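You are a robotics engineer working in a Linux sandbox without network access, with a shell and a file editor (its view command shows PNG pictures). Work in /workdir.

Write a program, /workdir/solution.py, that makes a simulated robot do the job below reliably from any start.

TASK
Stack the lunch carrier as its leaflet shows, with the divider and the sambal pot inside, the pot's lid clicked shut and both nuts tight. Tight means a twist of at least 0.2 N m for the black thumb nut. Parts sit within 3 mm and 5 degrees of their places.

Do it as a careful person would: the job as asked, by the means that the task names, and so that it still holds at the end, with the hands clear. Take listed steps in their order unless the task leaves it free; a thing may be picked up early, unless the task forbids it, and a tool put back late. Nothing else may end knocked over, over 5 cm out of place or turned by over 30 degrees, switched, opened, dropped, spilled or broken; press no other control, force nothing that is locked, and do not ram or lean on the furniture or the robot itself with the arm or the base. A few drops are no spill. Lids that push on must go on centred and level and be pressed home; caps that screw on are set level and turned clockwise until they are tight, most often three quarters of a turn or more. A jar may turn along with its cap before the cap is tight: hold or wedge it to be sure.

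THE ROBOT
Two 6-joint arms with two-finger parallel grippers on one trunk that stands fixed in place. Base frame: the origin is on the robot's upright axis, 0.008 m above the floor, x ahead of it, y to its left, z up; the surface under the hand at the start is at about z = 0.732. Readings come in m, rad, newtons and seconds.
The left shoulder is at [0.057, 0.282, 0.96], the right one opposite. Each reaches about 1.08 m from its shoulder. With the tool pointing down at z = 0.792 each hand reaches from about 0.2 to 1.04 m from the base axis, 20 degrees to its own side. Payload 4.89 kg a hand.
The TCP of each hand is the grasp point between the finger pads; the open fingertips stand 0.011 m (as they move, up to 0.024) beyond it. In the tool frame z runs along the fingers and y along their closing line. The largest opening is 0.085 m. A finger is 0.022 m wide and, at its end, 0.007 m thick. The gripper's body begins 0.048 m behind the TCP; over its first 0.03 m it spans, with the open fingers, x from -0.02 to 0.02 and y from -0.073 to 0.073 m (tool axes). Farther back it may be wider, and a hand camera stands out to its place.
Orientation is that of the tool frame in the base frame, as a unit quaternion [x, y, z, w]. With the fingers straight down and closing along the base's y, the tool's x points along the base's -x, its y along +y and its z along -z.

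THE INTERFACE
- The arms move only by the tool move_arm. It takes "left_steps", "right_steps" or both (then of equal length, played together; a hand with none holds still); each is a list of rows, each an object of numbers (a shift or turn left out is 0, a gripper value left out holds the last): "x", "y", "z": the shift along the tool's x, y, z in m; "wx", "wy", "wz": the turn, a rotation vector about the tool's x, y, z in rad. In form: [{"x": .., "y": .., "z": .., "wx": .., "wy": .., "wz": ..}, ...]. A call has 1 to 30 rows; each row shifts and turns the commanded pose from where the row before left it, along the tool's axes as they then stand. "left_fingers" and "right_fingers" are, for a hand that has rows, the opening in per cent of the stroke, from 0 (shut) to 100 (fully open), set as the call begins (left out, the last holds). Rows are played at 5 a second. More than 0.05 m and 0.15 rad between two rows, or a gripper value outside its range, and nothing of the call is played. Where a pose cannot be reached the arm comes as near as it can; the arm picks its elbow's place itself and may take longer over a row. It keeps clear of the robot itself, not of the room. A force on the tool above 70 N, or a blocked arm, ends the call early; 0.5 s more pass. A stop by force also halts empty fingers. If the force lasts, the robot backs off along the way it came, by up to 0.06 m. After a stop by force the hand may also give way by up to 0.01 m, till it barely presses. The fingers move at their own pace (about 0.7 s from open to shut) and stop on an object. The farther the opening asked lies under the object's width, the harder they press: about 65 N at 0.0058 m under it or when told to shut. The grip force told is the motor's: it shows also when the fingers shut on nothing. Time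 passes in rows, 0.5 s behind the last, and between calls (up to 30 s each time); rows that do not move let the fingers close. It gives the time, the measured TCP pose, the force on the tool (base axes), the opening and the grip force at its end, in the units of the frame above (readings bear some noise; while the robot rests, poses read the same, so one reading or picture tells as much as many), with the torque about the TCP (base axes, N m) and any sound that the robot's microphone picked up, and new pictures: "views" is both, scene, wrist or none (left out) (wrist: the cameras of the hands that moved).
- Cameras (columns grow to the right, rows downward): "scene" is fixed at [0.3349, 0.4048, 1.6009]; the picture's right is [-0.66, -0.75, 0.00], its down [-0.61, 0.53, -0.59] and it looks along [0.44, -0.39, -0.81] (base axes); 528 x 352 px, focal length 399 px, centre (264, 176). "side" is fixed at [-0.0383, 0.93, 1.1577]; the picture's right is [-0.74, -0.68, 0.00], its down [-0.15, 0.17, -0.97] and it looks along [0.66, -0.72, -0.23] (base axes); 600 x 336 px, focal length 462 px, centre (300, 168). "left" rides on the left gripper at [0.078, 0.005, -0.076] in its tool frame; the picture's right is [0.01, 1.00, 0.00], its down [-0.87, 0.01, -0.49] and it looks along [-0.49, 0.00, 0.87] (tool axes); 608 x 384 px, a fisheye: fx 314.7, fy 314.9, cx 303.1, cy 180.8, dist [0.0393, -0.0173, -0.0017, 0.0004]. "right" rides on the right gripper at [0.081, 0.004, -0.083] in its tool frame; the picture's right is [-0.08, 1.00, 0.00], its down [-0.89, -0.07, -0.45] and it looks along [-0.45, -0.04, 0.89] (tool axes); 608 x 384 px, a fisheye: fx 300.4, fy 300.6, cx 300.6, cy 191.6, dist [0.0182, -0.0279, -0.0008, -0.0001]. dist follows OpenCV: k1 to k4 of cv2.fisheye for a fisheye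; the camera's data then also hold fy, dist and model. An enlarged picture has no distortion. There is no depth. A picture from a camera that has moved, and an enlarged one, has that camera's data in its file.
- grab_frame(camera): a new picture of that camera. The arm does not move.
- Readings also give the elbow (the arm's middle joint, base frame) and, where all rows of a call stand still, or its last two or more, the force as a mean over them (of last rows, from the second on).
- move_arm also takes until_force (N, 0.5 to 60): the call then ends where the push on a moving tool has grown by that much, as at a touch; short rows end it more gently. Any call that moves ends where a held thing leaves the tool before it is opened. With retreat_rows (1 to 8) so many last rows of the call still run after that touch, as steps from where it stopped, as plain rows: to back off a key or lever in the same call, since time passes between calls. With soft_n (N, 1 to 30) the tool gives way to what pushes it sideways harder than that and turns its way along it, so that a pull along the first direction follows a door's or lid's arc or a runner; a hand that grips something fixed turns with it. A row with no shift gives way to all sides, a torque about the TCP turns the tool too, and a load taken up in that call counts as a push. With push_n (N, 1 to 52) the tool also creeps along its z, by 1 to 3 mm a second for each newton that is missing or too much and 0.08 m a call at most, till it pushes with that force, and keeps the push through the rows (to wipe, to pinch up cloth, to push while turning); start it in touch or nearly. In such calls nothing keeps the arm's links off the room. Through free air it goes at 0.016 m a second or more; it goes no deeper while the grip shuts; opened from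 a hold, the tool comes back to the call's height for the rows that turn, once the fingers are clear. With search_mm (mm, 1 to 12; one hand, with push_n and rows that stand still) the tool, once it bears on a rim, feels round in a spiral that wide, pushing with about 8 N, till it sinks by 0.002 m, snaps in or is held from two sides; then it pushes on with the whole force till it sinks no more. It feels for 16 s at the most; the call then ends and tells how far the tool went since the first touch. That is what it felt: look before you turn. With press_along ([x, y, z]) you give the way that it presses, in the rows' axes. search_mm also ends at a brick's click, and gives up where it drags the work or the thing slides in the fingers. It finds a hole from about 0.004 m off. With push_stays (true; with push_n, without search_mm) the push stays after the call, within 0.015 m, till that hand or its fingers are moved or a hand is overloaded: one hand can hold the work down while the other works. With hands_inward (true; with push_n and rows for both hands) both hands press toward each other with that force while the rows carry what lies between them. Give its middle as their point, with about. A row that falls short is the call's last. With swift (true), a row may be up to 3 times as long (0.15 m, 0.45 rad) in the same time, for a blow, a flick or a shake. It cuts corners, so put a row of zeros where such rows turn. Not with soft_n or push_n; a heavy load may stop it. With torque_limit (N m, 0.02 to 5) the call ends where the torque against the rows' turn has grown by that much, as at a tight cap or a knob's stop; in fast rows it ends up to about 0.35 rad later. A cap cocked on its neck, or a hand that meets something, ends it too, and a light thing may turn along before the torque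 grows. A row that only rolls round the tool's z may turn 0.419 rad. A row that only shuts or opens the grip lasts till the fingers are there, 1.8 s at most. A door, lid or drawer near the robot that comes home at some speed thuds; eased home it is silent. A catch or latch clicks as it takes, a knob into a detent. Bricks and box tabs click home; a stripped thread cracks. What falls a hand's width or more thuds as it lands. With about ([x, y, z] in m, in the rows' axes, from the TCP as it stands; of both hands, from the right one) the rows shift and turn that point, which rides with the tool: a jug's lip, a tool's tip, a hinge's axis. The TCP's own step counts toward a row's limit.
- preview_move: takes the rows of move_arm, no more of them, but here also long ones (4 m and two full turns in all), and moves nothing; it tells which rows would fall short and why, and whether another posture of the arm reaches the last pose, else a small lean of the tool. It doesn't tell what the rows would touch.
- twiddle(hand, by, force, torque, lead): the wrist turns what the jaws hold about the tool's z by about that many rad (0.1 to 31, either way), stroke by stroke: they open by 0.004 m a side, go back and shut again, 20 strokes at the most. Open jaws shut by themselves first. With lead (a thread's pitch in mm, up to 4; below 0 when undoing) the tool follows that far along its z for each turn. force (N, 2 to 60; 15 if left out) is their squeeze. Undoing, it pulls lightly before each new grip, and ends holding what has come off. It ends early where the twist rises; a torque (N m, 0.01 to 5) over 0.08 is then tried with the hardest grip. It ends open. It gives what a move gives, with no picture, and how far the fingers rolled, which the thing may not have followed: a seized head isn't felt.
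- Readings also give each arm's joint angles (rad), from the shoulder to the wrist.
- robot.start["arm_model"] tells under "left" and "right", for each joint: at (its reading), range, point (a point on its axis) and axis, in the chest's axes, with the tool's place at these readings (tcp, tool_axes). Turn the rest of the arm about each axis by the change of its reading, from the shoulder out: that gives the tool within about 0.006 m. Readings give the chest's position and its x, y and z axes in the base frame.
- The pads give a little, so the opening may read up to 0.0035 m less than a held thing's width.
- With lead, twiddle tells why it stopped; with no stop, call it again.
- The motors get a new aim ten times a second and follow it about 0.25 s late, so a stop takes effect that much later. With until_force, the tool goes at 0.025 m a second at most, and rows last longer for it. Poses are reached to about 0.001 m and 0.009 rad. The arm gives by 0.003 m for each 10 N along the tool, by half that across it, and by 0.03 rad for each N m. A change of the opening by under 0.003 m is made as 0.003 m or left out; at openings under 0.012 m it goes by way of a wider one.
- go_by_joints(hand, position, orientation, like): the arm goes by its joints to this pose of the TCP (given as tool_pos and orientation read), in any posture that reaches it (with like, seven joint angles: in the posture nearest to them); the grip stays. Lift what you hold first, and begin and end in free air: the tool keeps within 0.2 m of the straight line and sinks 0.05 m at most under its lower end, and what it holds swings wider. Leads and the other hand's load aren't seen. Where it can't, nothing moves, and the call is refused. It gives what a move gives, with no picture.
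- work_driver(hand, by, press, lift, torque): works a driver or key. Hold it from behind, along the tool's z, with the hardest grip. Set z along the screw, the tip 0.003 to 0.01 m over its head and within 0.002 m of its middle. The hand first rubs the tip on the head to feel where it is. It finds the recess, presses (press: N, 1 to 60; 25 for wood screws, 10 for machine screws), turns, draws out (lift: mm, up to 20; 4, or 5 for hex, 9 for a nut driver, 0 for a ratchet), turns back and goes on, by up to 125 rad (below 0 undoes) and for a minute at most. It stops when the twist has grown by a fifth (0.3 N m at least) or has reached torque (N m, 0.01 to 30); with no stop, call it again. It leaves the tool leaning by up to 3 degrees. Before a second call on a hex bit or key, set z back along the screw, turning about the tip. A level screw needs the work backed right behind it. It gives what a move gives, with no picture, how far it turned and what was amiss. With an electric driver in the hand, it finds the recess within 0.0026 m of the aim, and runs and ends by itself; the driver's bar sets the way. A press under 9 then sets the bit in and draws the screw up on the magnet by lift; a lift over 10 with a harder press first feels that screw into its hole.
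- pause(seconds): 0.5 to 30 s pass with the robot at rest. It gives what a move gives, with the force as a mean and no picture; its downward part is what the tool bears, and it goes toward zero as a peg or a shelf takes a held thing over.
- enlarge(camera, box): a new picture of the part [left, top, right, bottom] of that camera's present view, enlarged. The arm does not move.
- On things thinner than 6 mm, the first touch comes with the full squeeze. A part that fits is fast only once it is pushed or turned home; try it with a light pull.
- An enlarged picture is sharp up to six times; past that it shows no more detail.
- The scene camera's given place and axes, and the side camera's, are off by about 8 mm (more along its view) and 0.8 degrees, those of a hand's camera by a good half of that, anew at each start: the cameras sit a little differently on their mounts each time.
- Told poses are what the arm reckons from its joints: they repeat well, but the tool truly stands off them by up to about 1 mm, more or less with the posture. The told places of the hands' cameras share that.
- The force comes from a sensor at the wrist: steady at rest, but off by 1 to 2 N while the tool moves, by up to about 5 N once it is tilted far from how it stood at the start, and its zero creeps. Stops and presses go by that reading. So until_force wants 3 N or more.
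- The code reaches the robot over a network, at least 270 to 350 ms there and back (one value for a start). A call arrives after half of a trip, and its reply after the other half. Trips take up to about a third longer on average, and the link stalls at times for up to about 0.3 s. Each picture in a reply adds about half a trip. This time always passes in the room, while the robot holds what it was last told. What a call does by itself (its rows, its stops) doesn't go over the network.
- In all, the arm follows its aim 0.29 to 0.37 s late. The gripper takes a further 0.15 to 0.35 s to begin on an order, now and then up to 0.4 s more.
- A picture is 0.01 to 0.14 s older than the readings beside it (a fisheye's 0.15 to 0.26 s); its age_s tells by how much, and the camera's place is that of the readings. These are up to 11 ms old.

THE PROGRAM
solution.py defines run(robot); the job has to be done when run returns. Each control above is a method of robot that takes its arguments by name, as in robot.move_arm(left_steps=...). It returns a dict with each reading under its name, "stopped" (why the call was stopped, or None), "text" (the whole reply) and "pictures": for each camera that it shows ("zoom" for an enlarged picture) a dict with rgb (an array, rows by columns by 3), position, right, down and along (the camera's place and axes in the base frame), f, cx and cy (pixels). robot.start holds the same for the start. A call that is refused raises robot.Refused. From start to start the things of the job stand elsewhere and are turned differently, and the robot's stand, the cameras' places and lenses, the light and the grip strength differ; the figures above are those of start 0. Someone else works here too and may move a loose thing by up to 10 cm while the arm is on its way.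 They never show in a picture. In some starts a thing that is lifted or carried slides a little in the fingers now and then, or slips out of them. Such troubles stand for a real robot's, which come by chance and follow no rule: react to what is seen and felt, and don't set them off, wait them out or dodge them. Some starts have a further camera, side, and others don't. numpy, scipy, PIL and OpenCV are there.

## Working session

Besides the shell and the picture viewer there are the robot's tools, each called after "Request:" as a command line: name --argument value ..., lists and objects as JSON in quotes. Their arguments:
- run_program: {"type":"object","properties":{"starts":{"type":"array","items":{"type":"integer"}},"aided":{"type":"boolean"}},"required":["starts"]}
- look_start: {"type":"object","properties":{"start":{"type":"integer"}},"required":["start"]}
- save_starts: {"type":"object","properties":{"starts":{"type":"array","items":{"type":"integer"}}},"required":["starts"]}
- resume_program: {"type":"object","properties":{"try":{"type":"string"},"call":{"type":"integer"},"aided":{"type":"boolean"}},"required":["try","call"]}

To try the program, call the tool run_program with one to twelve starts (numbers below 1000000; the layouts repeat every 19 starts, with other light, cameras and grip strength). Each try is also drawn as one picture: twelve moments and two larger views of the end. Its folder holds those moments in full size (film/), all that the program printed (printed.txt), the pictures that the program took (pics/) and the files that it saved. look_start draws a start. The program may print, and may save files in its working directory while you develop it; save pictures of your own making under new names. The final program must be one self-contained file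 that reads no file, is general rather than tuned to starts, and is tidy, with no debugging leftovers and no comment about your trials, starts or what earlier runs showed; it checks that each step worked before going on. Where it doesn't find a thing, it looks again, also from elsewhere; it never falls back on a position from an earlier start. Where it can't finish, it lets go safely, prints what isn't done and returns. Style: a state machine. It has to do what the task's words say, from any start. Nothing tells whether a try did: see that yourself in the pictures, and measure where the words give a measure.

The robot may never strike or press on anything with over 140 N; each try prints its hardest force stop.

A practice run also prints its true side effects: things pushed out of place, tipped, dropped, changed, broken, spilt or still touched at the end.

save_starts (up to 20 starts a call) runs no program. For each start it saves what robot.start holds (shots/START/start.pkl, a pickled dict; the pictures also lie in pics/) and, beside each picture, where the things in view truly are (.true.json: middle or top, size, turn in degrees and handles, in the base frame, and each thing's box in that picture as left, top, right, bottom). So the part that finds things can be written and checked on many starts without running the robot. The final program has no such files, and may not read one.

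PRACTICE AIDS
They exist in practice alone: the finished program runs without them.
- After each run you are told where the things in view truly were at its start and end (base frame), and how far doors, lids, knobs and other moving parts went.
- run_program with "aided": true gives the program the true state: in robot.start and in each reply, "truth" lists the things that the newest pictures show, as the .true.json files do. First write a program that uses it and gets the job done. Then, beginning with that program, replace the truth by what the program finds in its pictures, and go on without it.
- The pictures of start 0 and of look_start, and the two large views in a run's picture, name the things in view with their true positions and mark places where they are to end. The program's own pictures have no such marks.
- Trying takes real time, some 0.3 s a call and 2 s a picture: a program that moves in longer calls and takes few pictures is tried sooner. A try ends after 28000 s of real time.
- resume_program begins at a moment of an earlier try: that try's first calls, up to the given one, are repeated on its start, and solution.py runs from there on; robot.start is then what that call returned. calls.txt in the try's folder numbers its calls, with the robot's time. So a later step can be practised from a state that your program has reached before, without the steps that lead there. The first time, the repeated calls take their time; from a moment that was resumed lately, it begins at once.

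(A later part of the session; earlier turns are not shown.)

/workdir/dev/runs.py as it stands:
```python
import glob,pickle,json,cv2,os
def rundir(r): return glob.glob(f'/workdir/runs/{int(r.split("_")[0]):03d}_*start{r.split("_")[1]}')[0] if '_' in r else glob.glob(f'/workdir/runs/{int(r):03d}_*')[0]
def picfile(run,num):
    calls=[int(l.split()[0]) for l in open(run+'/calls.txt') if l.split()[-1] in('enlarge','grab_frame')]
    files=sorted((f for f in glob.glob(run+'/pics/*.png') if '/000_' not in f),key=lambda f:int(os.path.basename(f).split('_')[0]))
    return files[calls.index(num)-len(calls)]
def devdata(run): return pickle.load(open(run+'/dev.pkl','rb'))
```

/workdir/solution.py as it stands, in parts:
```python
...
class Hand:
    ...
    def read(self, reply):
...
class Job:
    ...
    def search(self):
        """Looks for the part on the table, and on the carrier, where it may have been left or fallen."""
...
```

```bash
cd /workdir && . dev/env; grep -E "=====|SETBACK|stroke" runs/016_start8/log.txt | cut -c1-100 | awk '{printf "%s; ", $0}' | sed 's/thumb nut cpu//g; s/=====//g'; echo; W=150 dev/lg 16 8 'STEADY' 'SETBACK' '\. ' | head -64
```

```text
[283 521s]  RELEASE  0; [285 524s]  CHECK  0; [289 530s]  FIND_PART  4; [294 541s]  PICK  5; [300 551s]  INSPECT  5; [300 551s]  CARRY  5; [304 558s]  ALIGN  8; [308 566s]  INSERT  9; [322 590s]  RELEASE  9; [324 593s]  CHECK  9; [328 598s]  REACH_NUT  12; [333 608s] stroke right 18 1.07 0.00 hold -0.30 0.95; [336 619s]  STEADY  17; [342 633s]  RUN_DOWN  17; [394 858s]  LET_UP  18; [398 864s]  CHECK  18; [403 872s]  REACH_NUT  22; [408 883s] stroke right 18 1.07 0.00 hold -1.80 0.95; [411 893s]  STEADY  27; [417 909s]  RUN_DOWN  27; [469 1134s]  TIGHTEN  28; [522 1198s]  RUN_DOWN  28; [524 1203s]  TIGHTEN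  28; [577 1268s]  RUN_DOWN  28; [578 1273s] SETBACK the fingers lost the nut; [578 1273s]  LET_UP  28; [582 1279s]  REACH_NUT  28; [588 1292s] SETBACK the carrier isn't where it was; [588 1292s]  FIND_CARRIER  33; [600 1314s]  REACH_NUT  45; [605 1333s] stroke right 17 2.20 0.00 hold -0.90 0.80; [608 1347s]  STEADY  51; [615 1361s]  RUN_DOWN  52; [617 1365s]  TIGHTEN  52; [667 1426s]  RUN_DOWN  52; [669 1430s]  TIGHTEN  52; [719 1492s]  RUN_DOWN  52; [720 1497s] SETBACK the fingers lost the nut; [720 1497s]  LET_UP  52; [724 1504s]  REACH_NUT  52; [730 1515s] SETBACK the carrier isn't where it was; [730 1515s]  FIND_CARRIER  57; [742 1536s]  REACH_NUT  68; [747 1554s] stroke right 18 1.07 0.00 hold -1.80 0.95; [750 1567s]  STEADY  74; [756 1581s]  RUN_DOWN  74; [758 1585s]  TIGHTEN  74; [811 1649s]  RUN_DOWN  74; [812 1654s] SETBACK the fingers lost the nut; [812 1654s]  LET_UP  74; [816 1661s]  REACH_NUT  74; [822 1674s] SETBACK the carrier isn't where it was; [822 1674s]  FIND_CARRIER  79; [834 1695s]  REACH_NUT  90; [839 1713s] stroke right 17 -0.13 0.00 hold -1.20 0.95; [842 1724s]  STEADY  95; [848 1737s]  RUN_DOWN  95; [850 1740s]  TIGHTEN  95; [900 1801s]  RUN_DOWN  95; [902 1805s]  TIGHTEN  95; [924 1831s]  LET_UP  95; [928 1838s]  CHECK  95; [933 1847s] SETBACK the carrier isn't where it was; [933 1847s]  FIND_CARRIER  99; [945 1868s]  CHECK  109; [949 1883s]  REACH_NUT  113; [955 1900s] stroke left 18 -0.28 0.00 hold 1.80 0.80; [958 1911s]  STEADY  118; [964 1926s]  RUN_DOWN  118; [966 1930s]  TIGHTEN  118; [1019 1994s]  RUN_DOWN  118; [1021 1998s]  TIGHTEN  118; [1041 2022s]  LET_UP  118; [1045 2029s]  CHECK  118; [1050 2038s] SETBACK the carrier isn't where it was; [1050 2038s]  FIND_CARRIER  123; [1062 2060s]  CHECK  133; [1066 2076s]  FINISH  cpu 138; [1072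 2094s] stroke right 17 -0.50 0.00 hold -0.60 0.95; [1147 2216s] stroke left 18 -0.50 0.00 hold 1.50 0.80; 
[337 621s] . {left: 1 f: 0.0} [441.6 459.9 1050.1] F[0.3 0.3 -0.6] T[-0.05 0.04 -0.01] o0.0 g41.1 
[338 624s] . {left: 9} [580.4 88.5 1006.7] F[1.7 3.1 2.6] T[-0.29 0.47 -0.42] o0.0 g40.9 
[339 627s] . {left: 10} [675.7 59.4 936.8] F[1.9 3.0 3.1] T[-0.26 0.52 -0.39] o0.0 g41.0 
[340 630s] . {left: 8 until_force: 4.0} [675.7 59.3 922.5] F[2.1 2.5 3.8] T[-0.23 0.51 -0.34] o0.0 g40.8 {stopped: "stopped in row 8 (left hand): s li
[341 631s] . {left: 3} [675.6 59.3 922.2] F[1.6 3.0 10.9] T[-0.25 0.43 -0.35] o0.0 g41.0 
[342 633s] . {left: 3} [675.5 59.4 922.] F[1.7 3.2 15.2] T[-0.28 0.38 -0.38] o0.0 g40.8 
[343 638s] . {right: 18 torque_limit: 0.12 f: 0.0} [790.7 59.6 934.2] F[2.7 -1.7 2.1] T[-0.02 -0.02 0.0] o26.4 g51.1 
[344 641s] . {right: 10 f: 38.06} [790.4 60.5 933.4] F[0.0 -0.1 -0.7] T[0.0 -0.03 -0.03] o32.1 g0.2 
[345 646s] . {right: 18 torque_limit: 0.12 f: 0.0} [790.4 59.1 932.4] F[1.4 0.3 0.0] T[0.04 -0.04 -0.02] o24.3 g50.6 
[346 649s] . {right: 10 f: 38.06} [790.9 59.9 934.3] F[0.2 -0.1 -0.6] T[-0.01 0.01 -0.04] o32.4 g0.0 
[347 654s] . {right: 18 torque_limit: 0.12 f: 0.0} [791. 58.4 934.1] F[-0.8 -1.8 2.1] T[0.03 0.04 -0.02] o26.4 g50.8 
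[348 658s] . {right: 10 f: 38.06} [791.1 60.2 931.6] F[0.4 -0.1 -0.6] T[0.02 0.02 -0.01] o32.1 g0.1 
[349 663s] . {right: 18 torque_limit: 0.12 f: 0.0} [791. 59.3 932.4] F[2.1 -0.2 -4.4] T[0.01 -0.03 -0.04] o26.1 g51.4 
[350 667s] . {right: 10 f: 38.06} [790.2 59.9 935.1] F[0.5 -0.3 -0.7] T[0.03 0.04 -0.04] o32.4 g0.1 
[351 672s] . {right: 18 torque_limit: 0.12 f: 0.0} [790.7 59.4 934.9] F[-2.1 -1.1 3.8] T[-0.06 0.0 -0.02] o24.9 g50.7 
[352 676s] . {right: 10 f: 38.06} [791.2 59.4 932.3] F[0.0 -0.1 -0.1] T[0.0 -0.03 -0.01] o32.4 g0.1 
[353 681s] . {right: 18 torque_limit: 0.12 f: 0.0} [790.6 60. 931.6] F[1.2 -0.1 -4.1] T[-0.02 0.03 -0.02] o26.4 g50.5 
[354 685s] . {right: 10 f: 38.06} [790.2 59.2 934.6] F[-0.2 0.3 -0.4] T[-0.07 -0.07 -0.02] o32.7 g0.2 
[355 690s] . {right: 18 torque_limit: 0.12 f: 0.0} [790.8 59.6 934.5] F[-1.8 -1.5 2.0] T[-0.01 0.02 -0.01] o25.5 g51.0 
[356 693s] . {right: 10 f: 38.06} [790.7 60.5 932.6] F[0.2 0.1 -0.7] T[0.0 0.0 -0.02] o32.4 g0.0 
[357 699s] . {right: 18 torque_limit: 0.12 f: 0.0} [790.9 58.4 932.9] F[0.4 0.2 -0.7] T[-0.04 -0.08 -0.02] o25.2 g50.4 
[358 704s] . {right: 10 f: 38.06} [790.9 59.9 933.7] F[0.1 -0.1 -0.3] T[0.03 -0.01 -0.03] o32.1 g0.0 
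[359 708s] . {right: 18 torque_limit: 0.12 f: 0.0} [791. 59.4 933.9] F[1.5 -0.2 -0.6] T[-0.01 0.03 -0.01] o26.4 g50.9 
[360 712s] . {right: 10 f: 38.06} [790.8 59.9 933.8] F[0.4 0.0 -0.4] T[-0.03 0.03 -0.03] o32.1 g0.0 
[361 717s] . {right: 18 torque_limit: 0.12 f: 0.0} [790.6 59.2 933.7] F[1.5 0.1 -0.2] T[-0.02 -0.01 -0.02] o24.3 g50.4 
[362 720s] . {right: 10 f: 38.06} [791.3 59.2 933.6] F[-0.1 -0.1 -0.1] T[0.0 -0.05 -0.03] o32.4 g0.1 
[363 726s] . {right: 18 torque_limit: 0.12 f: 0.0} [790.5 59.5 933.8] F[1.1 0.1 0.1] T[-0.01 -0.04 -0.02] o26.4 g50.5 
[364 729s] . {right: 10 f: 38.06} [789.5 60. 933.2] F[0.1 0.4 -0.3] T[-0.07 -0.02 -0.02] o32.1 g0.1 
[365 734s] . {right: 18 torque_limit: 0.12 f: 0.0} [791.3 59.4 933.6] F[0.1 0.1 -0.4] T[-0.04 -0.07 -0.02] o26.1 g50.9 
[366 737s] . {right: 10 f: 38.06} [790.4 59.8 933.6] F[0.3 0.2 -0.7] T[-0.05 0.02 -0.02] o32.7 g0.2 
[367 742s] . {right: 18 torque_limit: 0.12 f: 0.0} [790.5 59.5 933.9] F[-3.4 -0.9 0.0] T[-0.03 -0.02 0.0] o24.9 g50.8 
[368 746s] . {right: 10 f: 38.06} [790.8 59.7 934.1] F[-0.2 0.5 -0.5] T[-0.08 -0.05 -0.03] o32.4 g0.0 
[369 751s] . {right: 18 torque_limit: 0.12 f: 0.0} [790.7 58.8 933.] F[1.3 0.7 -0.4] T[-0.07 0.01 -0.02] o26.4 g50.8 
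[370 754s] . {right: 10 f: 38.06} [790.9 59.5 934.1] F[-0.1 0.4 -0.4] T[-0.05 -0.04 -0.03] o32.1 g0.0 
[371 759s] . {right: 18 torque_limit: 0.12 f: 0.0} [791. 59.8 933.] F[1.3 0.4 0.2] T[-0.08 -0.02 0.01] o26.1 g51.4 
[372 762s] . {right: 10 f: 38.06} [790.3 60.3 934.5] F[-0.3 0.2 -0.7] T[-0.04 -0.08 -0.02] o32.7 g0.0 
[373 768s] . {right: 18 torque_limit: 0.12 f: 0.0} [791. 59.3 934.6] F[1.0 0.6 2.6] T[-0.03 0.06 0.0] o24.9 g51.0 
[374 771s] . {right: 10 f: 38.06} [791.1 59.9 932.2] F[-0.2 0.0 -0.8] T[-0.04 -0.04 -0.01] o32.4 g0.1 
[375 776s] . {right: 18 torque_limit: 0.12 f: 0.0} [790.8 59.1 932.5] F[0.8 0.0 -4.2] T[-0.05 -0.02 -0.02] o26.4 g50.9 
[376 779s] . {right: 10 f: 38.06} [790.2 59.5 934.7] F[-0.3 -0.2 -0.6] T[0.03 -0.07 0.0] o32.1 g0.1 
[377 784s] . {right: 18 torque_limit: 0.12 f: 0.0} [790.6 59.8 934.6] F[-2.5 -1.5 3.4] T[-0.06 -0.01 0.0] o25.5 g50.9 
[378 788s] . {right: 10 f: 38.06} [791.1 59.4 932.5] F[0.0 0.5 -0.5] T[-0.09 -0.01 -0.01] o32.4 g0.0 
[379 793s] . {right: 18 torque_limit: 0.12 f: 0.0} [790.9 59.6 932.5] F[1.8 0.2 -0.2] T[-0.02 0.04 -0.02] o24.9 g50.8 
[380 797s] . {right: 10 f: 38.06} [790.8 60.3 934.3] F[0.2 0.2 -0.3] T[-0.04 0.01 -0.01] o32.4 g0.1 
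[381 802s] . {right: 18 torque_limit: 0.12 f: 0.0} [790.9 58.8 934.3] F[1.9 0.8 1.3] T[-0.08 -0.01 -0.02] o26.4 g50.5 
[382 805s] . {right: 10 f: 38.06} [790.6 59.9 933.] F[0.0 0.8 -0.5] T[-0.12 -0.02 -0.03] o32.1 g0.1 
[383 810s] . {right: 18 torque_limit: 0.12 f: 0.0} [790.7 59.5 933.] F[1.7 0.0 -0.3] T[-0.03 0.02 0.01] o26.1 g51.1 
[384 814s] . {right: 10 f: 38.06} [789.9 59.6 934.6] F[0.0 0.2 -0.6] T[-0.05 -0.04 -0.03] o32.4 g0.0 
[385 819s] . {right: 18 torque_limit: 0.12 f: 0.0} [790.8 60.2 933.3] F[-3.7 -0.6 -0.6] T[-0.05 -0.06 0.01] o24.9 g50.3 
[386 822s] . {right: 10 f: 38.06} [791. 59.1 932.7] F[0.5 0.2 -0.9] T[-0.02 0.05 -0.01] o32.4 g0.0 
[387 828s] . {right: 18 torque_limit: 0.12 f: 0.0} [790.6 59.8 932.8] F[0.2 -0.1 -3.0] T[0.0 0.01 -0.04] o26.4 g51.3 
[388 832s] . {right: 10 f: 38.06} [791.1 59.3 935.] F[0.1 0.2 -0.4] T[-0.06 -0.01 -0.02] o32.1 g0.0 
[389 838s] . {right: 18 torque_limit: 0.12 f: 0.0} [790.7 59.6 934.6] F[0.7 0.6 2.0] T[-0.05 -0.07 0.01] o26.1 g50.6 
[390 841s] . {right: 10 f: 38.06} [790.4 59.1 932.] F[0.0 0.3 -0.2] T[-0.06 -0.02 -0.02] o32.4 g0.1 
[391 846s] . {right: 18 torque_limit: 0.12 f: 0.0} [790.8 60. 932.3] F[0.4 0.4 -4.6] T[-0.07 -0.06 -0.02] o25.5 g50.6 
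[392 849s] . {right: 10 f: 38.06} [791. 61. 934.9] F[0.1 0.3 -0.9] T[-0.04 -0.01 -0.02] o32.1 g0.0 
[393 855s] . {right: 18 torque_limit: 0.12 f: 0.0} [790.9 58.7 934.8] F[0.4 0.8 -0.6] T[-0.1 -0.02 -0.1] o26.4 g50.8 {stopped: stopped in row 15 (righ
[394 858s] . {right: 8 f: 38.06} [790.5 59.7 933.4] F[0.2 0.2 -0.6] T[-0.03 0.03 -0.01] o32.1 g0.0 
[395 859s] . {right: 1 f: 38.06} [790.6 59.7 933.1] F[0.2 0.5 -0.8] T[-0.08 0.02 -0.02] o32.1 g0.1 
[396 861s] . {left: 4} [675.2 59.2 946.8] F[2.2 2.8 2.6] T[-0.27 0.5 -0.41] o0.0 g41.3 
[397 862s] . {left: 3} [581.1 88.4 1014.2] F[2.8 3.0 2.5] T[-0.27 0.54 -0.44] o0.0 g40.5 
[398 864s] . {right: 4} [791. 59.2 957.5] F[-0.1 0.6 -0.8] T[-0.1 -0.05 -0.04] o32.1 g0.1 
[399 867s] . {left: 9} [438.8 459.2 1051.6] F[0.7 -0.3 0.3] T[0.04 0.09 -0.04] o0.0 g41.1 
[400 870s] . {right: 6} [783.2 11.9 1038.4] F[-0.1 0.6 -0.5] T[-0.09 -0.03 -0.02] o32.1 g0.1 
```

```bash
cd /workdir && . dev/env && ls -l --time-style=full-iso runs/015_start0/film.png runs/016_start8/film.png runs/016_start8/solution.py | cut -c24-; cat > dev/both.py <<'E'
"""both.py RUN_START from to step : both hands' readings and truth"""
import sys,re,numpy as np
from runs import *
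r=rundir(sys.argv[1]);TR=devdata(r)['truth']
C={int(b.split('\n')[0]):b for b in open(r+'/text.txt').read().split('--- ')[1:]}
def g(b,k): return np.array(eval(re.search('^'+k+': (.*)',b,re.M)[1]))
f=lambda a,n=1:' '.join(f'{x:.{n}f}' for x in np.atleast_1d(a))
for k in range(*map(int,sys.argv[2:5])):
    if k not in C: continue
    b=C[k];s=f'{k}'
    for h in ('left','right'):
        q=g(b,h+'_orientation');yaw=(2*np.arctan2(-q[0],q[1])+np.pi)%(2*np.pi)-np.pi
        s+=f" {h[0].upper()} {f(g(b,h+'_tool_pos')*1e3)} y{yaw:.2f} F {f(g(b,h+'_force'),0)} T{g(b,h+'_wrist_torque')[2]:.2f}"+(f" o{g(b,h+'_opening')*1e3:.1f}" if g(b,h+'_opening')>.001 else '')
    s+=' '+' '.join(f"{t['name'].split()[-1]} {f(np.array(t['centre'])*1e3,0)} {t['yaw']:.0f} t{t['tilt']}" for t in TR.get(k,[]) if t['name'] in ('green tin','black thumb nut'))
    print(s,'STOP' if 'stopped' in b else '',*re.findall('heard.*',b))
E
python dev/both.py 16_8 391 395 1; python dev/both.py 16_8 415 420 1;  python dev/both.py 16_8 466 472 1; python dev/both.py 16_8 474 524 4;python dev/both.py 16_8 523 525 1; python dev/both.py 16_8 530 579 8
```

```text
t 1191041 1970-01-01 00:00:00.000000000 +0000 runs/015_start0/film.png
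t 1677702 1970-01-01 00:00:00.000000000 +0000 runs/016_start8/film.png
t  103796 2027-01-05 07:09:59.039172987 +0000 runs/016_start8/solution.py
391 L 675.5 59.1 921.9 y-0.31 F 2 3 15 T-0.44 R 790.8 60.0 932.3 y-0.20 F 0 0 -5 T-0.02 o25.5 tin 726 30 832 25 t0 nut 662 0 915 11 t0 nut 791 60 910 -27 t0 
392 L 675.6 59.1 921.8 y-0.31 F 2 3 15 T-0.42 R 791.0 61.0 934.9 y1.08 F 0 0 -1 T-0.02 o32.1 tin 726 30 832 25 t0 nut 662 0 915 11 t0 nut 791 60 910 -27 t0 
393 L 675.3 59.0 922.3 y-0.31 F 2 3 5 T-0.42 R 790.9 58.7 934.8 y0.18 F 0 1 -1 T-0.10 o26.4 tin 725 30 832 24 t0 nut 661 0 915 10 t0 nut 790 59 910 -78 t0 STOP
394 L 675.3 59.0 922.3 y-0.31 F 3 3 5 T-0.42 R 790.5 59.7 933.4 y1.07 F 0 0 -1 T-0.01 o32.1 tin 725 30 832 24 t0 nut 661 0 915 10 t0 nut 790 59 910 -78 t0 
415 L 734.0 89.1 922.8 y-1.80 F 2 1 4 T-0.35 R 661.6 0.7 931.1 y1.08 F -0 0 -1 T-0.03 o32.1 tin 725 30 832 24 t0 nut 661 0 915 10 t0 nut 790 59 910 -78 t0 STOP
416 L 734.0 89.2 922.4 y-1.80 F 1 1 12 T-0.36 R 661.4 0.7 931.2 y1.08 F -0 1 -1 T-0.03 o32.1 tin 726 30 832 24 t0 nut 661 0 915 10 t0 nut 790 59 910 -78 t0 
417 L 734.1 89.3 922.3 y-1.80 F 0 1 15 T-0.38 R 661.3 0.7 931.3 y1.08 F -0 0 -1 T-0.02 o32.1 tin 726 30 832 24 t0 nut 661 0 915 10 t0 nut 790 59 910 -78 t0 
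418 L 734.2 89.1 922.3 y-1.80 F 0 1 15 T-0.34 R 661.1 0.4 931.4 y-0.20 F 2 1 -1 T-0.01 o26.1 tin 726 29 832 24 t0 nut 661 0 915 -63 t0 nut 790 58 910 -78 t0 
419 L 734.3 89.2 922.3 y-1.80 F 1 1 15 T-0.34 R 661.5 -0.8 931.4 y1.08 F 0 1 -1 T-0.02 o32.7 tin 726 29 832 24 t0 nut 661 1 915 -63 t0 nut 791 58 910 -78 t0 
466 L 734.9 89.1 922.2 y-1.80 F 2 1 15 T-0.34 R 662.1 0.2 929.0 y-0.20 F 1 1 -7 T0.03 o25.5 tin 727 29 832 24 t0 nut 662 0 910 -44 t0 nut 791 59 910 -78 t0 
467 L 734.7 89.0 922.1 y-1.80 F 2 0 15 T-0.34 R 661.3 0.2 934.0 y1.08 F -0 0 -1 T-0.03 o32.4 tin 726 29 832 24 t0 nut 662 0 910 -44 t0 nut 791 59 910 -78 t0 
468 L 734.5 88.9 922.5 y-1.80 F 2 2 4 T-0.31 R 661.1 0.2 934.1 y0.65 F 0 0 -0 T0.08 o25.2 tin 726 29 832 24 t0 nut 661 0 910 -71 t0 nut 791 58 910 -78 t0 STOP
469 L 734.5 88.9 922.5 y-1.80 F 2 1 4 T-0.28 R 661.8 0.5 930.9 y1.07 F 0 -0 -0 T-0.02 o32.7 tin 726 29 832 24 t0 nut 661 0 910 -71 t0 nut 791 58 910 -78 t0 
470 L 734.5 88.9 922.5 y-1.80 F 2 1 4 T-0.30 R 661.7 0.5 930.9 y1.07 F 0 0 -0 T-0.03 o26.4 tin 726 29 832 24 t0 nut 661 0 910 -71 t0 nut 791 58 910 -78 t0 
471 L 734.5 88.9 922.5 y-1.80 F 2 1 4 T-0.33 R 661.6 0.6 930.9 y1.05 F -0 0 -1 T0.10 o26.4 tin 726 29 832 24 t0 nut 661 0 910 -72 t0 nut 791 58 910 -78 t0 
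474 L 734.5 88.9 922.5 y-1.80 F 2 1 4 T-0.33 R 661.7 0.3 930.9 y0.98 F -0 1 -1 T0.10 o26.4 tin 726 29 832 24 t0 nut 661 0 910 -76 t0 nut 791 58 910 -78 t0 
478 L 734.6 88.9 922.5 y-1.80 F 2 1 4 T-0.30 R 661.4 0.6 930.9 y0.88 F -1 1 -1 T0.12 o26.4 tin 726 29 832 24 t0 nut 661 0 910 -82 t0 nut 791 57 910 -79 t0 
482 L 734.6 88.9 922.5 y-1.80 F 2 1 4 T-0.31 R 661.5 0.3 930.9 y0.78 F -0 1 -0 T0.11 o26.4 tin 726 28 832 24 t0 nut 661 0 910 -88 t0 nut 791 57 910 -79 t0 
486 L 734.5 88.9 922.5 y-1.80 F 2 1 4 T-0.32 R 661.5 -0.0 930.9 y0.68 F -1 1 -0 T0.14 o26.4 tin 726 28 832 23 t0 nut 661 0 910 -93 t0 nut 792 56 910 -79 t0 
490 L 734.5 88.9 922.5 y-1.80 F 2 1 4 T-0.28 R 661.7 0.2 930.7 y0.58 F -1 1 -0 T0.12 o26.4 tin 727 27 832 22 t0 nut 661 0 910 -99 t0 nut 793 54 910 -80 t0 
494 L 734.6 88.9 922.5 y-1.80 F 2 1 4 T-0.28 R 661.6 0.2 930.7 y0.48 F -0 1 -0 T0.17 o26.4 tin 727 26 832 21 t0 nut 661 0 910 -105 t0 nut 794 51 910 -81 t0 
498 L 734.6 88.9 922.5 y-1.80 F 2 1 4 T-0.27 R 661.4 0.3 930.6 y0.38 F -0 1 -0 T0.15 o26.4 tin 728 24 832 20 t0 nut 661 0 910 -110 t0 nut 795 48 910 -83 t0 
502 L 734.6 89.0 922.5 y-1.80 F 3 2 5 T-0.31 R 661.3 0.4 930.7 y0.28 F -2 1 -0 T0.10 o26.4 tin 729 22 832 18 t0 nut 661 0 910 -116 t0 nut 796 43 910 -85 t0 
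506 L 734.5 89.1 922.3 y-1.80 F 2 2 3 T-0.31 R 662.0 0.1 930.8 y0.18 F -1 2 -0 T0.08 o26.4 tin 731 17 832 14 t0 nut 662 0 910 -122 t0 nut 800 34 910 -89 t0 
510 L 734.5 88.9 922.2 y-1.80 F 2 2 3 T-0.29 R 662.2 0.8 930.7 y0.08 F -0 1 -1 T0.06 o26.4 tin 732 11 832 8 t0 nut 662 1 910 -127 t0 nut 802 20 910 -94 t0 
514 L 734.5 88.9 922.2 y-1.80 F 2 2 3 T-0.33 R 662.0 -0.2 930.9 y-0.02 F -0 1 -1 T0.08 o26.4 tin 732 3 832 2 t0 nut 661 0 910 -133 t0 nut 803 6 910 -100 t0 
518 L 734.5 89.0 922.2 y-1.80 F 2 1 3 T-0.32 R 662.3 0.6 931.0 y-0.12 F 0 2 -1 T0.16 o26.4 tin 733 -3 832 -3 t0 nut 662 1 910 -139 t0 nut 804 -7 910 -105 t0 
522 L 734.5 88.9 922.2 y-1.80 F 2 2 3 T-0.33 R 660.9 -0.6 932.7 y1.07 F -0 0 -1 T-0.04 o32.1 tin 733 -7 832 -8 t0 nut 663 3 910 -144 t0 nut 803 -17 910 -110 t0 
523 L 734.5 88.9 922.2 y-1.80 F 2 2 3 T-0.33 R 662.4 0.4 932.7 y0.92 F -1 -0 0 T-0.13 o24.3 tin 734 -14 832 -15 t0 nut 665 4 910 -150 t0 nut 802 -32 910 -117 t0 STOP
524 L 734.5 88.9 922.2 y-1.80 F 2 2 3 T-0.32 R 661.0 -0.4 931.8 y1.07 F -1 -1 0 T-0.06 o32.4 tin 734 -12 832 -16 t0 nut 666 8 910 -152 t0 nut 803 -32 910 -118 t0 
530 L 734.5 88.9 922.3 y-1.80 F 2 2 3 T-0.27 R 661.0 0.6 932.1 y0.95 F -0 1 2 T0.09 o24.9 tin 735 -12 832 -17 t0 nut 668 10 910 -153 t0 nut 803 -33 910 -120 t0 
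538 L 734.4 89.0 922.3 y-1.80 F 2 2 3 T-0.34 R 661.5 0.1 932.1 y0.75 F 0 3 2 T0.18 o24.9 tin 734 -23 832 -26 t0 nut 670 8 910 -162 t0 nut 797 -54 910 -128 t0 
546 L 734.5 88.9 922.3 y-1.80 F 2 2 4 T-0.32 R 661.0 0.3 932.0 y0.56 F 0 1 1 T0.16 o24.9 tin 729 -35 832 -36 t0 nut 671 7 910 -173 t0 nut 786 -77 910 -138 t0 
554 L 734.5 89.0 922.3 y-1.80 F 2 2 3 T-0.31 R 661.5 0.3 932.1 y0.36 F 1 2 2 T0.13 o24.3 tin 722 -47 832 -46 t0 nut 672 4 910 176 t0 nut 771 -98 910 -148 t0 
562 L 734.5 89.0 922.2 y-1.80 F 2 2 3 T-0.34 R 661.6 0.9 932.1 y0.16 F 1 2 -0 T0.15 o24.3 tin 712 -57 832 -57 t0 nut 673 3 910 165 t0 nut 751 -116 910 -159 t0 
570 L 734.5 88.9 922.2 y-1.80 F 2 2 3 T-0.35 R 661.3 0.1 932.2 y-0.04 F 1 1 -0 T0.13 o24.3 tin 700 -66 832 -68 t0 nut 673 0 910 154 t0 nut 727 -132 910 -170 t0 
578 L 734.5 88.9 922.2 y-1.80 F 2 2 3 T-0.30 R 661.8 0.4 931.1 y-0.20 F -0 0 -0 T-0.02 tin 700 -63 832 -85 t0 nut 694 8 910 136 t0 nut 706 -134 910 173 t0 
```

```bash
cd /workdir && . dev/env && sed -n '/RETEST/,$p' runs/016_start8/log.txt | grep " tq " | awk '{printf "%s%s ", (NR%10==1? $1":" :""), $4}'; echo; python dev/both.py 16_8 1080 1092 1; python dev/both.py 16_8 1094 1136 6; grep -c heard runs/016_start8/text.txt;  W=150 dev/lg 16 8 'ALIGN thumb' 'RELEASE' 'N[0-9]+ |insert'
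```

```text
[1084:0.43 0.45 0.42 0.45 0.50 0.45 0.47 0.44 0.52 0.45 [1094:0.48 0.54 0.50 0.49 0.50 0.50 0.50 0.53 0.51 0.53 [1104:0.56 0.50 0.58 0.51 0.51 0.51 0.58 0.51 0.48 0.56 [1114:0.55 0.54 0.60 0.57 0.56 0.62 0.56 0.55 0.61 0.58 [1124:0.60 0.66 0.60 0.60 0.65 0.68 0.69 0.68 0.11 0.07 [1161:0.04 -0.03 -0.03 -0.13 -0.08 0.10 0.21 0.32 0.40 0.45 [1171:0.49 0.57 0.53 0.56 0.48 0.55 0.53 0.54 0.51 0.51 [1181:0.52 0.57 0.54 0.56 0.53 0.55 0.54 0.59 0.57 0.58 [1191:0.58 0.57 0.57 0.56 0.55 0.55 0.59 0.62 0.57 0.58 [1201:0.59 0.63 0.60 0.59 0.59 0.61 0.64 0.63 0.63 
1080 L 693.0 -97.0 922.3 y-0.60 F 2 2 11 T-0.38 R 783.9 -170.3 933.8 y-0.50 F -0 -0 -1 T0.00 o32.7 tin 750 -108 832 117 t0 nut 782 -171 910 -92 t0 nut 718 -44 910 -108 t0 
1081 L 692.9 -97.1 922.2 y-0.60 F 1 4 15 T-0.37 R 783.8 -170.3 933.9 y-0.50 F 0 -0 -0 T-0.01 o32.7 tin 750 -108 832 117 t0 nut 782 -171 910 -92 t0 nut 718 -44 910 -108 t0 
1082 L 692.9 -97.1 922.1 y-0.60 F 2 2 16 T-0.41 R 783.8 -170.3 933.9 y-0.50 F 0 0 -1 T-0.01 o32.7 tin 750 -108 832 117 t0 nut 782 -171 910 -92 t0 nut 718 -44 910 -108 t0 
1083 L 692.9 -97.0 922.1 y-0.60 F 2 2 16 T-0.38 R 783.5 -170.5 934.3 y-0.50 F -0 -2 0 T0.12 o25.2 tin 750 -107 832 118 t0 nut 783 -170 910 -92 t0 nut 717 -44 910 -107 t0 
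1084 L 693.2 -96.6 922.1 y-0.60 F 3 3 16 T-0.38 R 783.5 -170.5 934.3 y-0.51 F -3 -2 1 T0.44 o25.2 tin 751 -107 832 117 t0 nut 783 -170 910 -93 t0 nut 718 -44 910 -107 t0 
1085 L 693.3 -96.4 922.1 y-0.60 F 3 4 16 T-0.36 R 783.1 -170.8 934.0 y-0.53 F -3 -3 2 T0.46 o25.2 tin 751 -107 832 117 t0 nut 783 -170 910 -94 t0 nut 718 -44 910 -108 t0 
1086 L 693.3 -96.4 922.1 y-0.60 F 3 4 16 T-0.37 R 783.1 -170.8 934.0 y-0.56 F -3 -3 1 T0.43 o25.2 tin 751 -107 832 117 t0 nut 783 -170 910 -95 t0 nut 719 -44 910 -108 t0 
1087 L 693.4 -96.4 921.8 y-0.60 F 3 4 16 T-0.38 R 783.1 -170.8 934.0 y-0.58 F -3 -3 2 T0.46 o25.2 tin 751 -107 832 117 t0 nut 783 -170 910 -97 t0 nut 719 -44 910 -108 t0 
1088 L 693.5 -96.4 921.8 y-0.60 F 4 4 16 T-0.37 R 783.1 -170.8 934.0 y-0.61 F -3 -3 2 T0.51 o25.2 tin 751 -107 832 117 t0 nut 783 -170 910 -98 t0 nut 719 -44 910 -108 t0 
1089 L 693.5 -96.4 921.8 y-0.60 F 4 4 16 T-0.37 R 783.1 -170.8 934.0 y-0.64 F -3 -3 1 T0.46 o25.2 tin 751 -107 832 117 t0 nut 783 -170 910 -100 t0 nut 719 -44 910 -108 t0 
1090 L 693.5 -96.4 921.8 y-0.60 F 4 4 16 T-0.38 R 783.1 -170.8 934.0 y-0.66 F -3 -3 2 T0.48 o25.2 tin 751 -107 832 117 t0 nut 783 -170 910 -101 t0 nut 719 -44 910 -108 t0 
1091 L 693.5 -96.4 921.8 y-0.60 F 4 4 16 T-0.38 R 783.1 -170.8 934.0 y-0.68 F -3 -2 2 T0.45 o25.2 tin 751 -107 832 117 t0 nut 783 -170 910 -102 t0 nut 719 -44 910 -108 t0 
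1094 L 693.6 -96.3 921.8 y-0.60 F 4 4 16 T-0.38 R 783.0 -170.8 934.0 y-0.76 F -3 -3 2 T0.49 o25.2 tin 751 -107 832 117 t0 nut 783 -170 910 -107 t0 nut 719 -43 910 -108 t0 
1100 L 693.7 -96.2 921.8 y-0.60 F 4 5 16 T-0.37 R 783.0 -171.0 934.0 y-0.90 F -2 -3 1 T0.51 o25.2 tin 751 -107 832 117 t0 nut 783 -171 910 -115 t0 nut 719 -43 910 -108 t0 
1106 L 693.8 -96.1 921.8 y-0.60 F 4 5 16 T-0.39 R 782.9 -171.1 934.0 y-1.06 F -3 -3 2 T0.59 o25.2 tin 751 -107 832 116 t0 nut 783 -171 910 -124 t0 nut 719 -43 910 -108 t0 
1112 L 693.9 -96.0 921.8 y-0.60 F 4 5 16 T-0.35 R 782.8 -171.2 934.0 y-1.21 F -3 -3 -0 T0.49 o25.2 tin 751 -107 832 116 t0 nut 783 -171 910 -132 t0 nut 720 -43 910 -108 t0 
1118 L 694.1 -96.3 921.9 y-0.60 F 5 5 16 T-0.33 R 783.2 -171.3 933.9 y-1.35 F -6 -3 -0 T0.57 o25.2 tin 752 -107 832 116 t0 nut 783 -171 910 -141 t0 nut 720 -43 910 -109 t0 
1124 L 694.1 -96.3 921.9 y-0.60 F 6 5 16 T-0.32 R 783.0 -171.5 933.9 y-1.51 F -4 -3 0 T0.61 o25.2 tin 752 -107 832 116 t0 nut 782 -171 910 -149 t0 nut 721 -43 910 -109 t0 
1130 L 694.1 -96.2 921.9 y-0.60 F 6 6 16 T-0.36 R 782.9 -171.3 933.9 y-1.65 F -4 -5 0 T0.70 o25.2 tin 752 -107 832 115 t0 nut 782 -171 910 -156 t0 nut 722 -43 910 -109 t0 
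0
[305 558s] N6 load m 0.81 [712.46 84.83 1007.97] yaw 25.56 tilt 0.24 d=[0.07 0.25 -0.05 0.35 -0.57 0.]
[308 566s] N7 load m 0.85 [790.28 59.98 931.18] yaw 25.20 tilt 0.35 d=[0.01 -0.19 0.09 -0.76 1.06 0.]
[308 566s] N8 host m 0.66 [725.82 29.72 745.59] yaw 25.24 tilt 0.00 moved=[-0.62 -0.01 -0.9]
[308 566s] N9 host1 m 0.75 [725.8 29.61 745.59] yaw 25.24 tilt 0.00 moved=[-0.02 -0.11 0.]
[309 569s] before insert [0.47 -0.68 0.88 -3.24 -7.26 -0.01]
[310 571s] inserted 15.43 [0.01 0.63 14.6 5.26 3.11 -0.01]
[311 571s] N10 stopped m 0.00 [789.78 60.58 918.18] yaw 25.20 tilt 0.35 
[312 573s] before insert [-0.62 0.01 0.39 -2.98 2.93 -0.03]
[313 575s] inserted 15.43 [1.07 0.01 14.6 -2.8 -5.31 -0.01]
[314 575s] N11 stopped m 0.00 [791. 60.47 918.18] yaw 25.20 tilt 0.34 
[315 578s] before insert [0.03 0.42 0.28 5.26 3.11 -0.01]
[316 580s] inserted 15.85 [-0.58 -0.31 15. -3.42 0.98 -0.03]
[317 580s] N12 stopped m 0.00 [789.64 59.47 918.58] yaw 25.20 tilt 0.20 
[318 582s] before insert [-0.03 -0.34 -0.52 -3.42 0.98 -0.03]
[319 584s] inserted 15.54 [0.28 0.5 14.7 5.26 3.11 -0.01]
[320 584s] N13 stopped m 0.00 [790.08 60.58 918.28] yaw 25.20 tilt 0.35 
[321 586s] before insert [0.36 0.37 -0.22 -3.68 -9.21 -0.01]
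[322 590s] inserted 5.07 [-0.35 -0.67 4.8 2.43 -0.35 -0.01]
```

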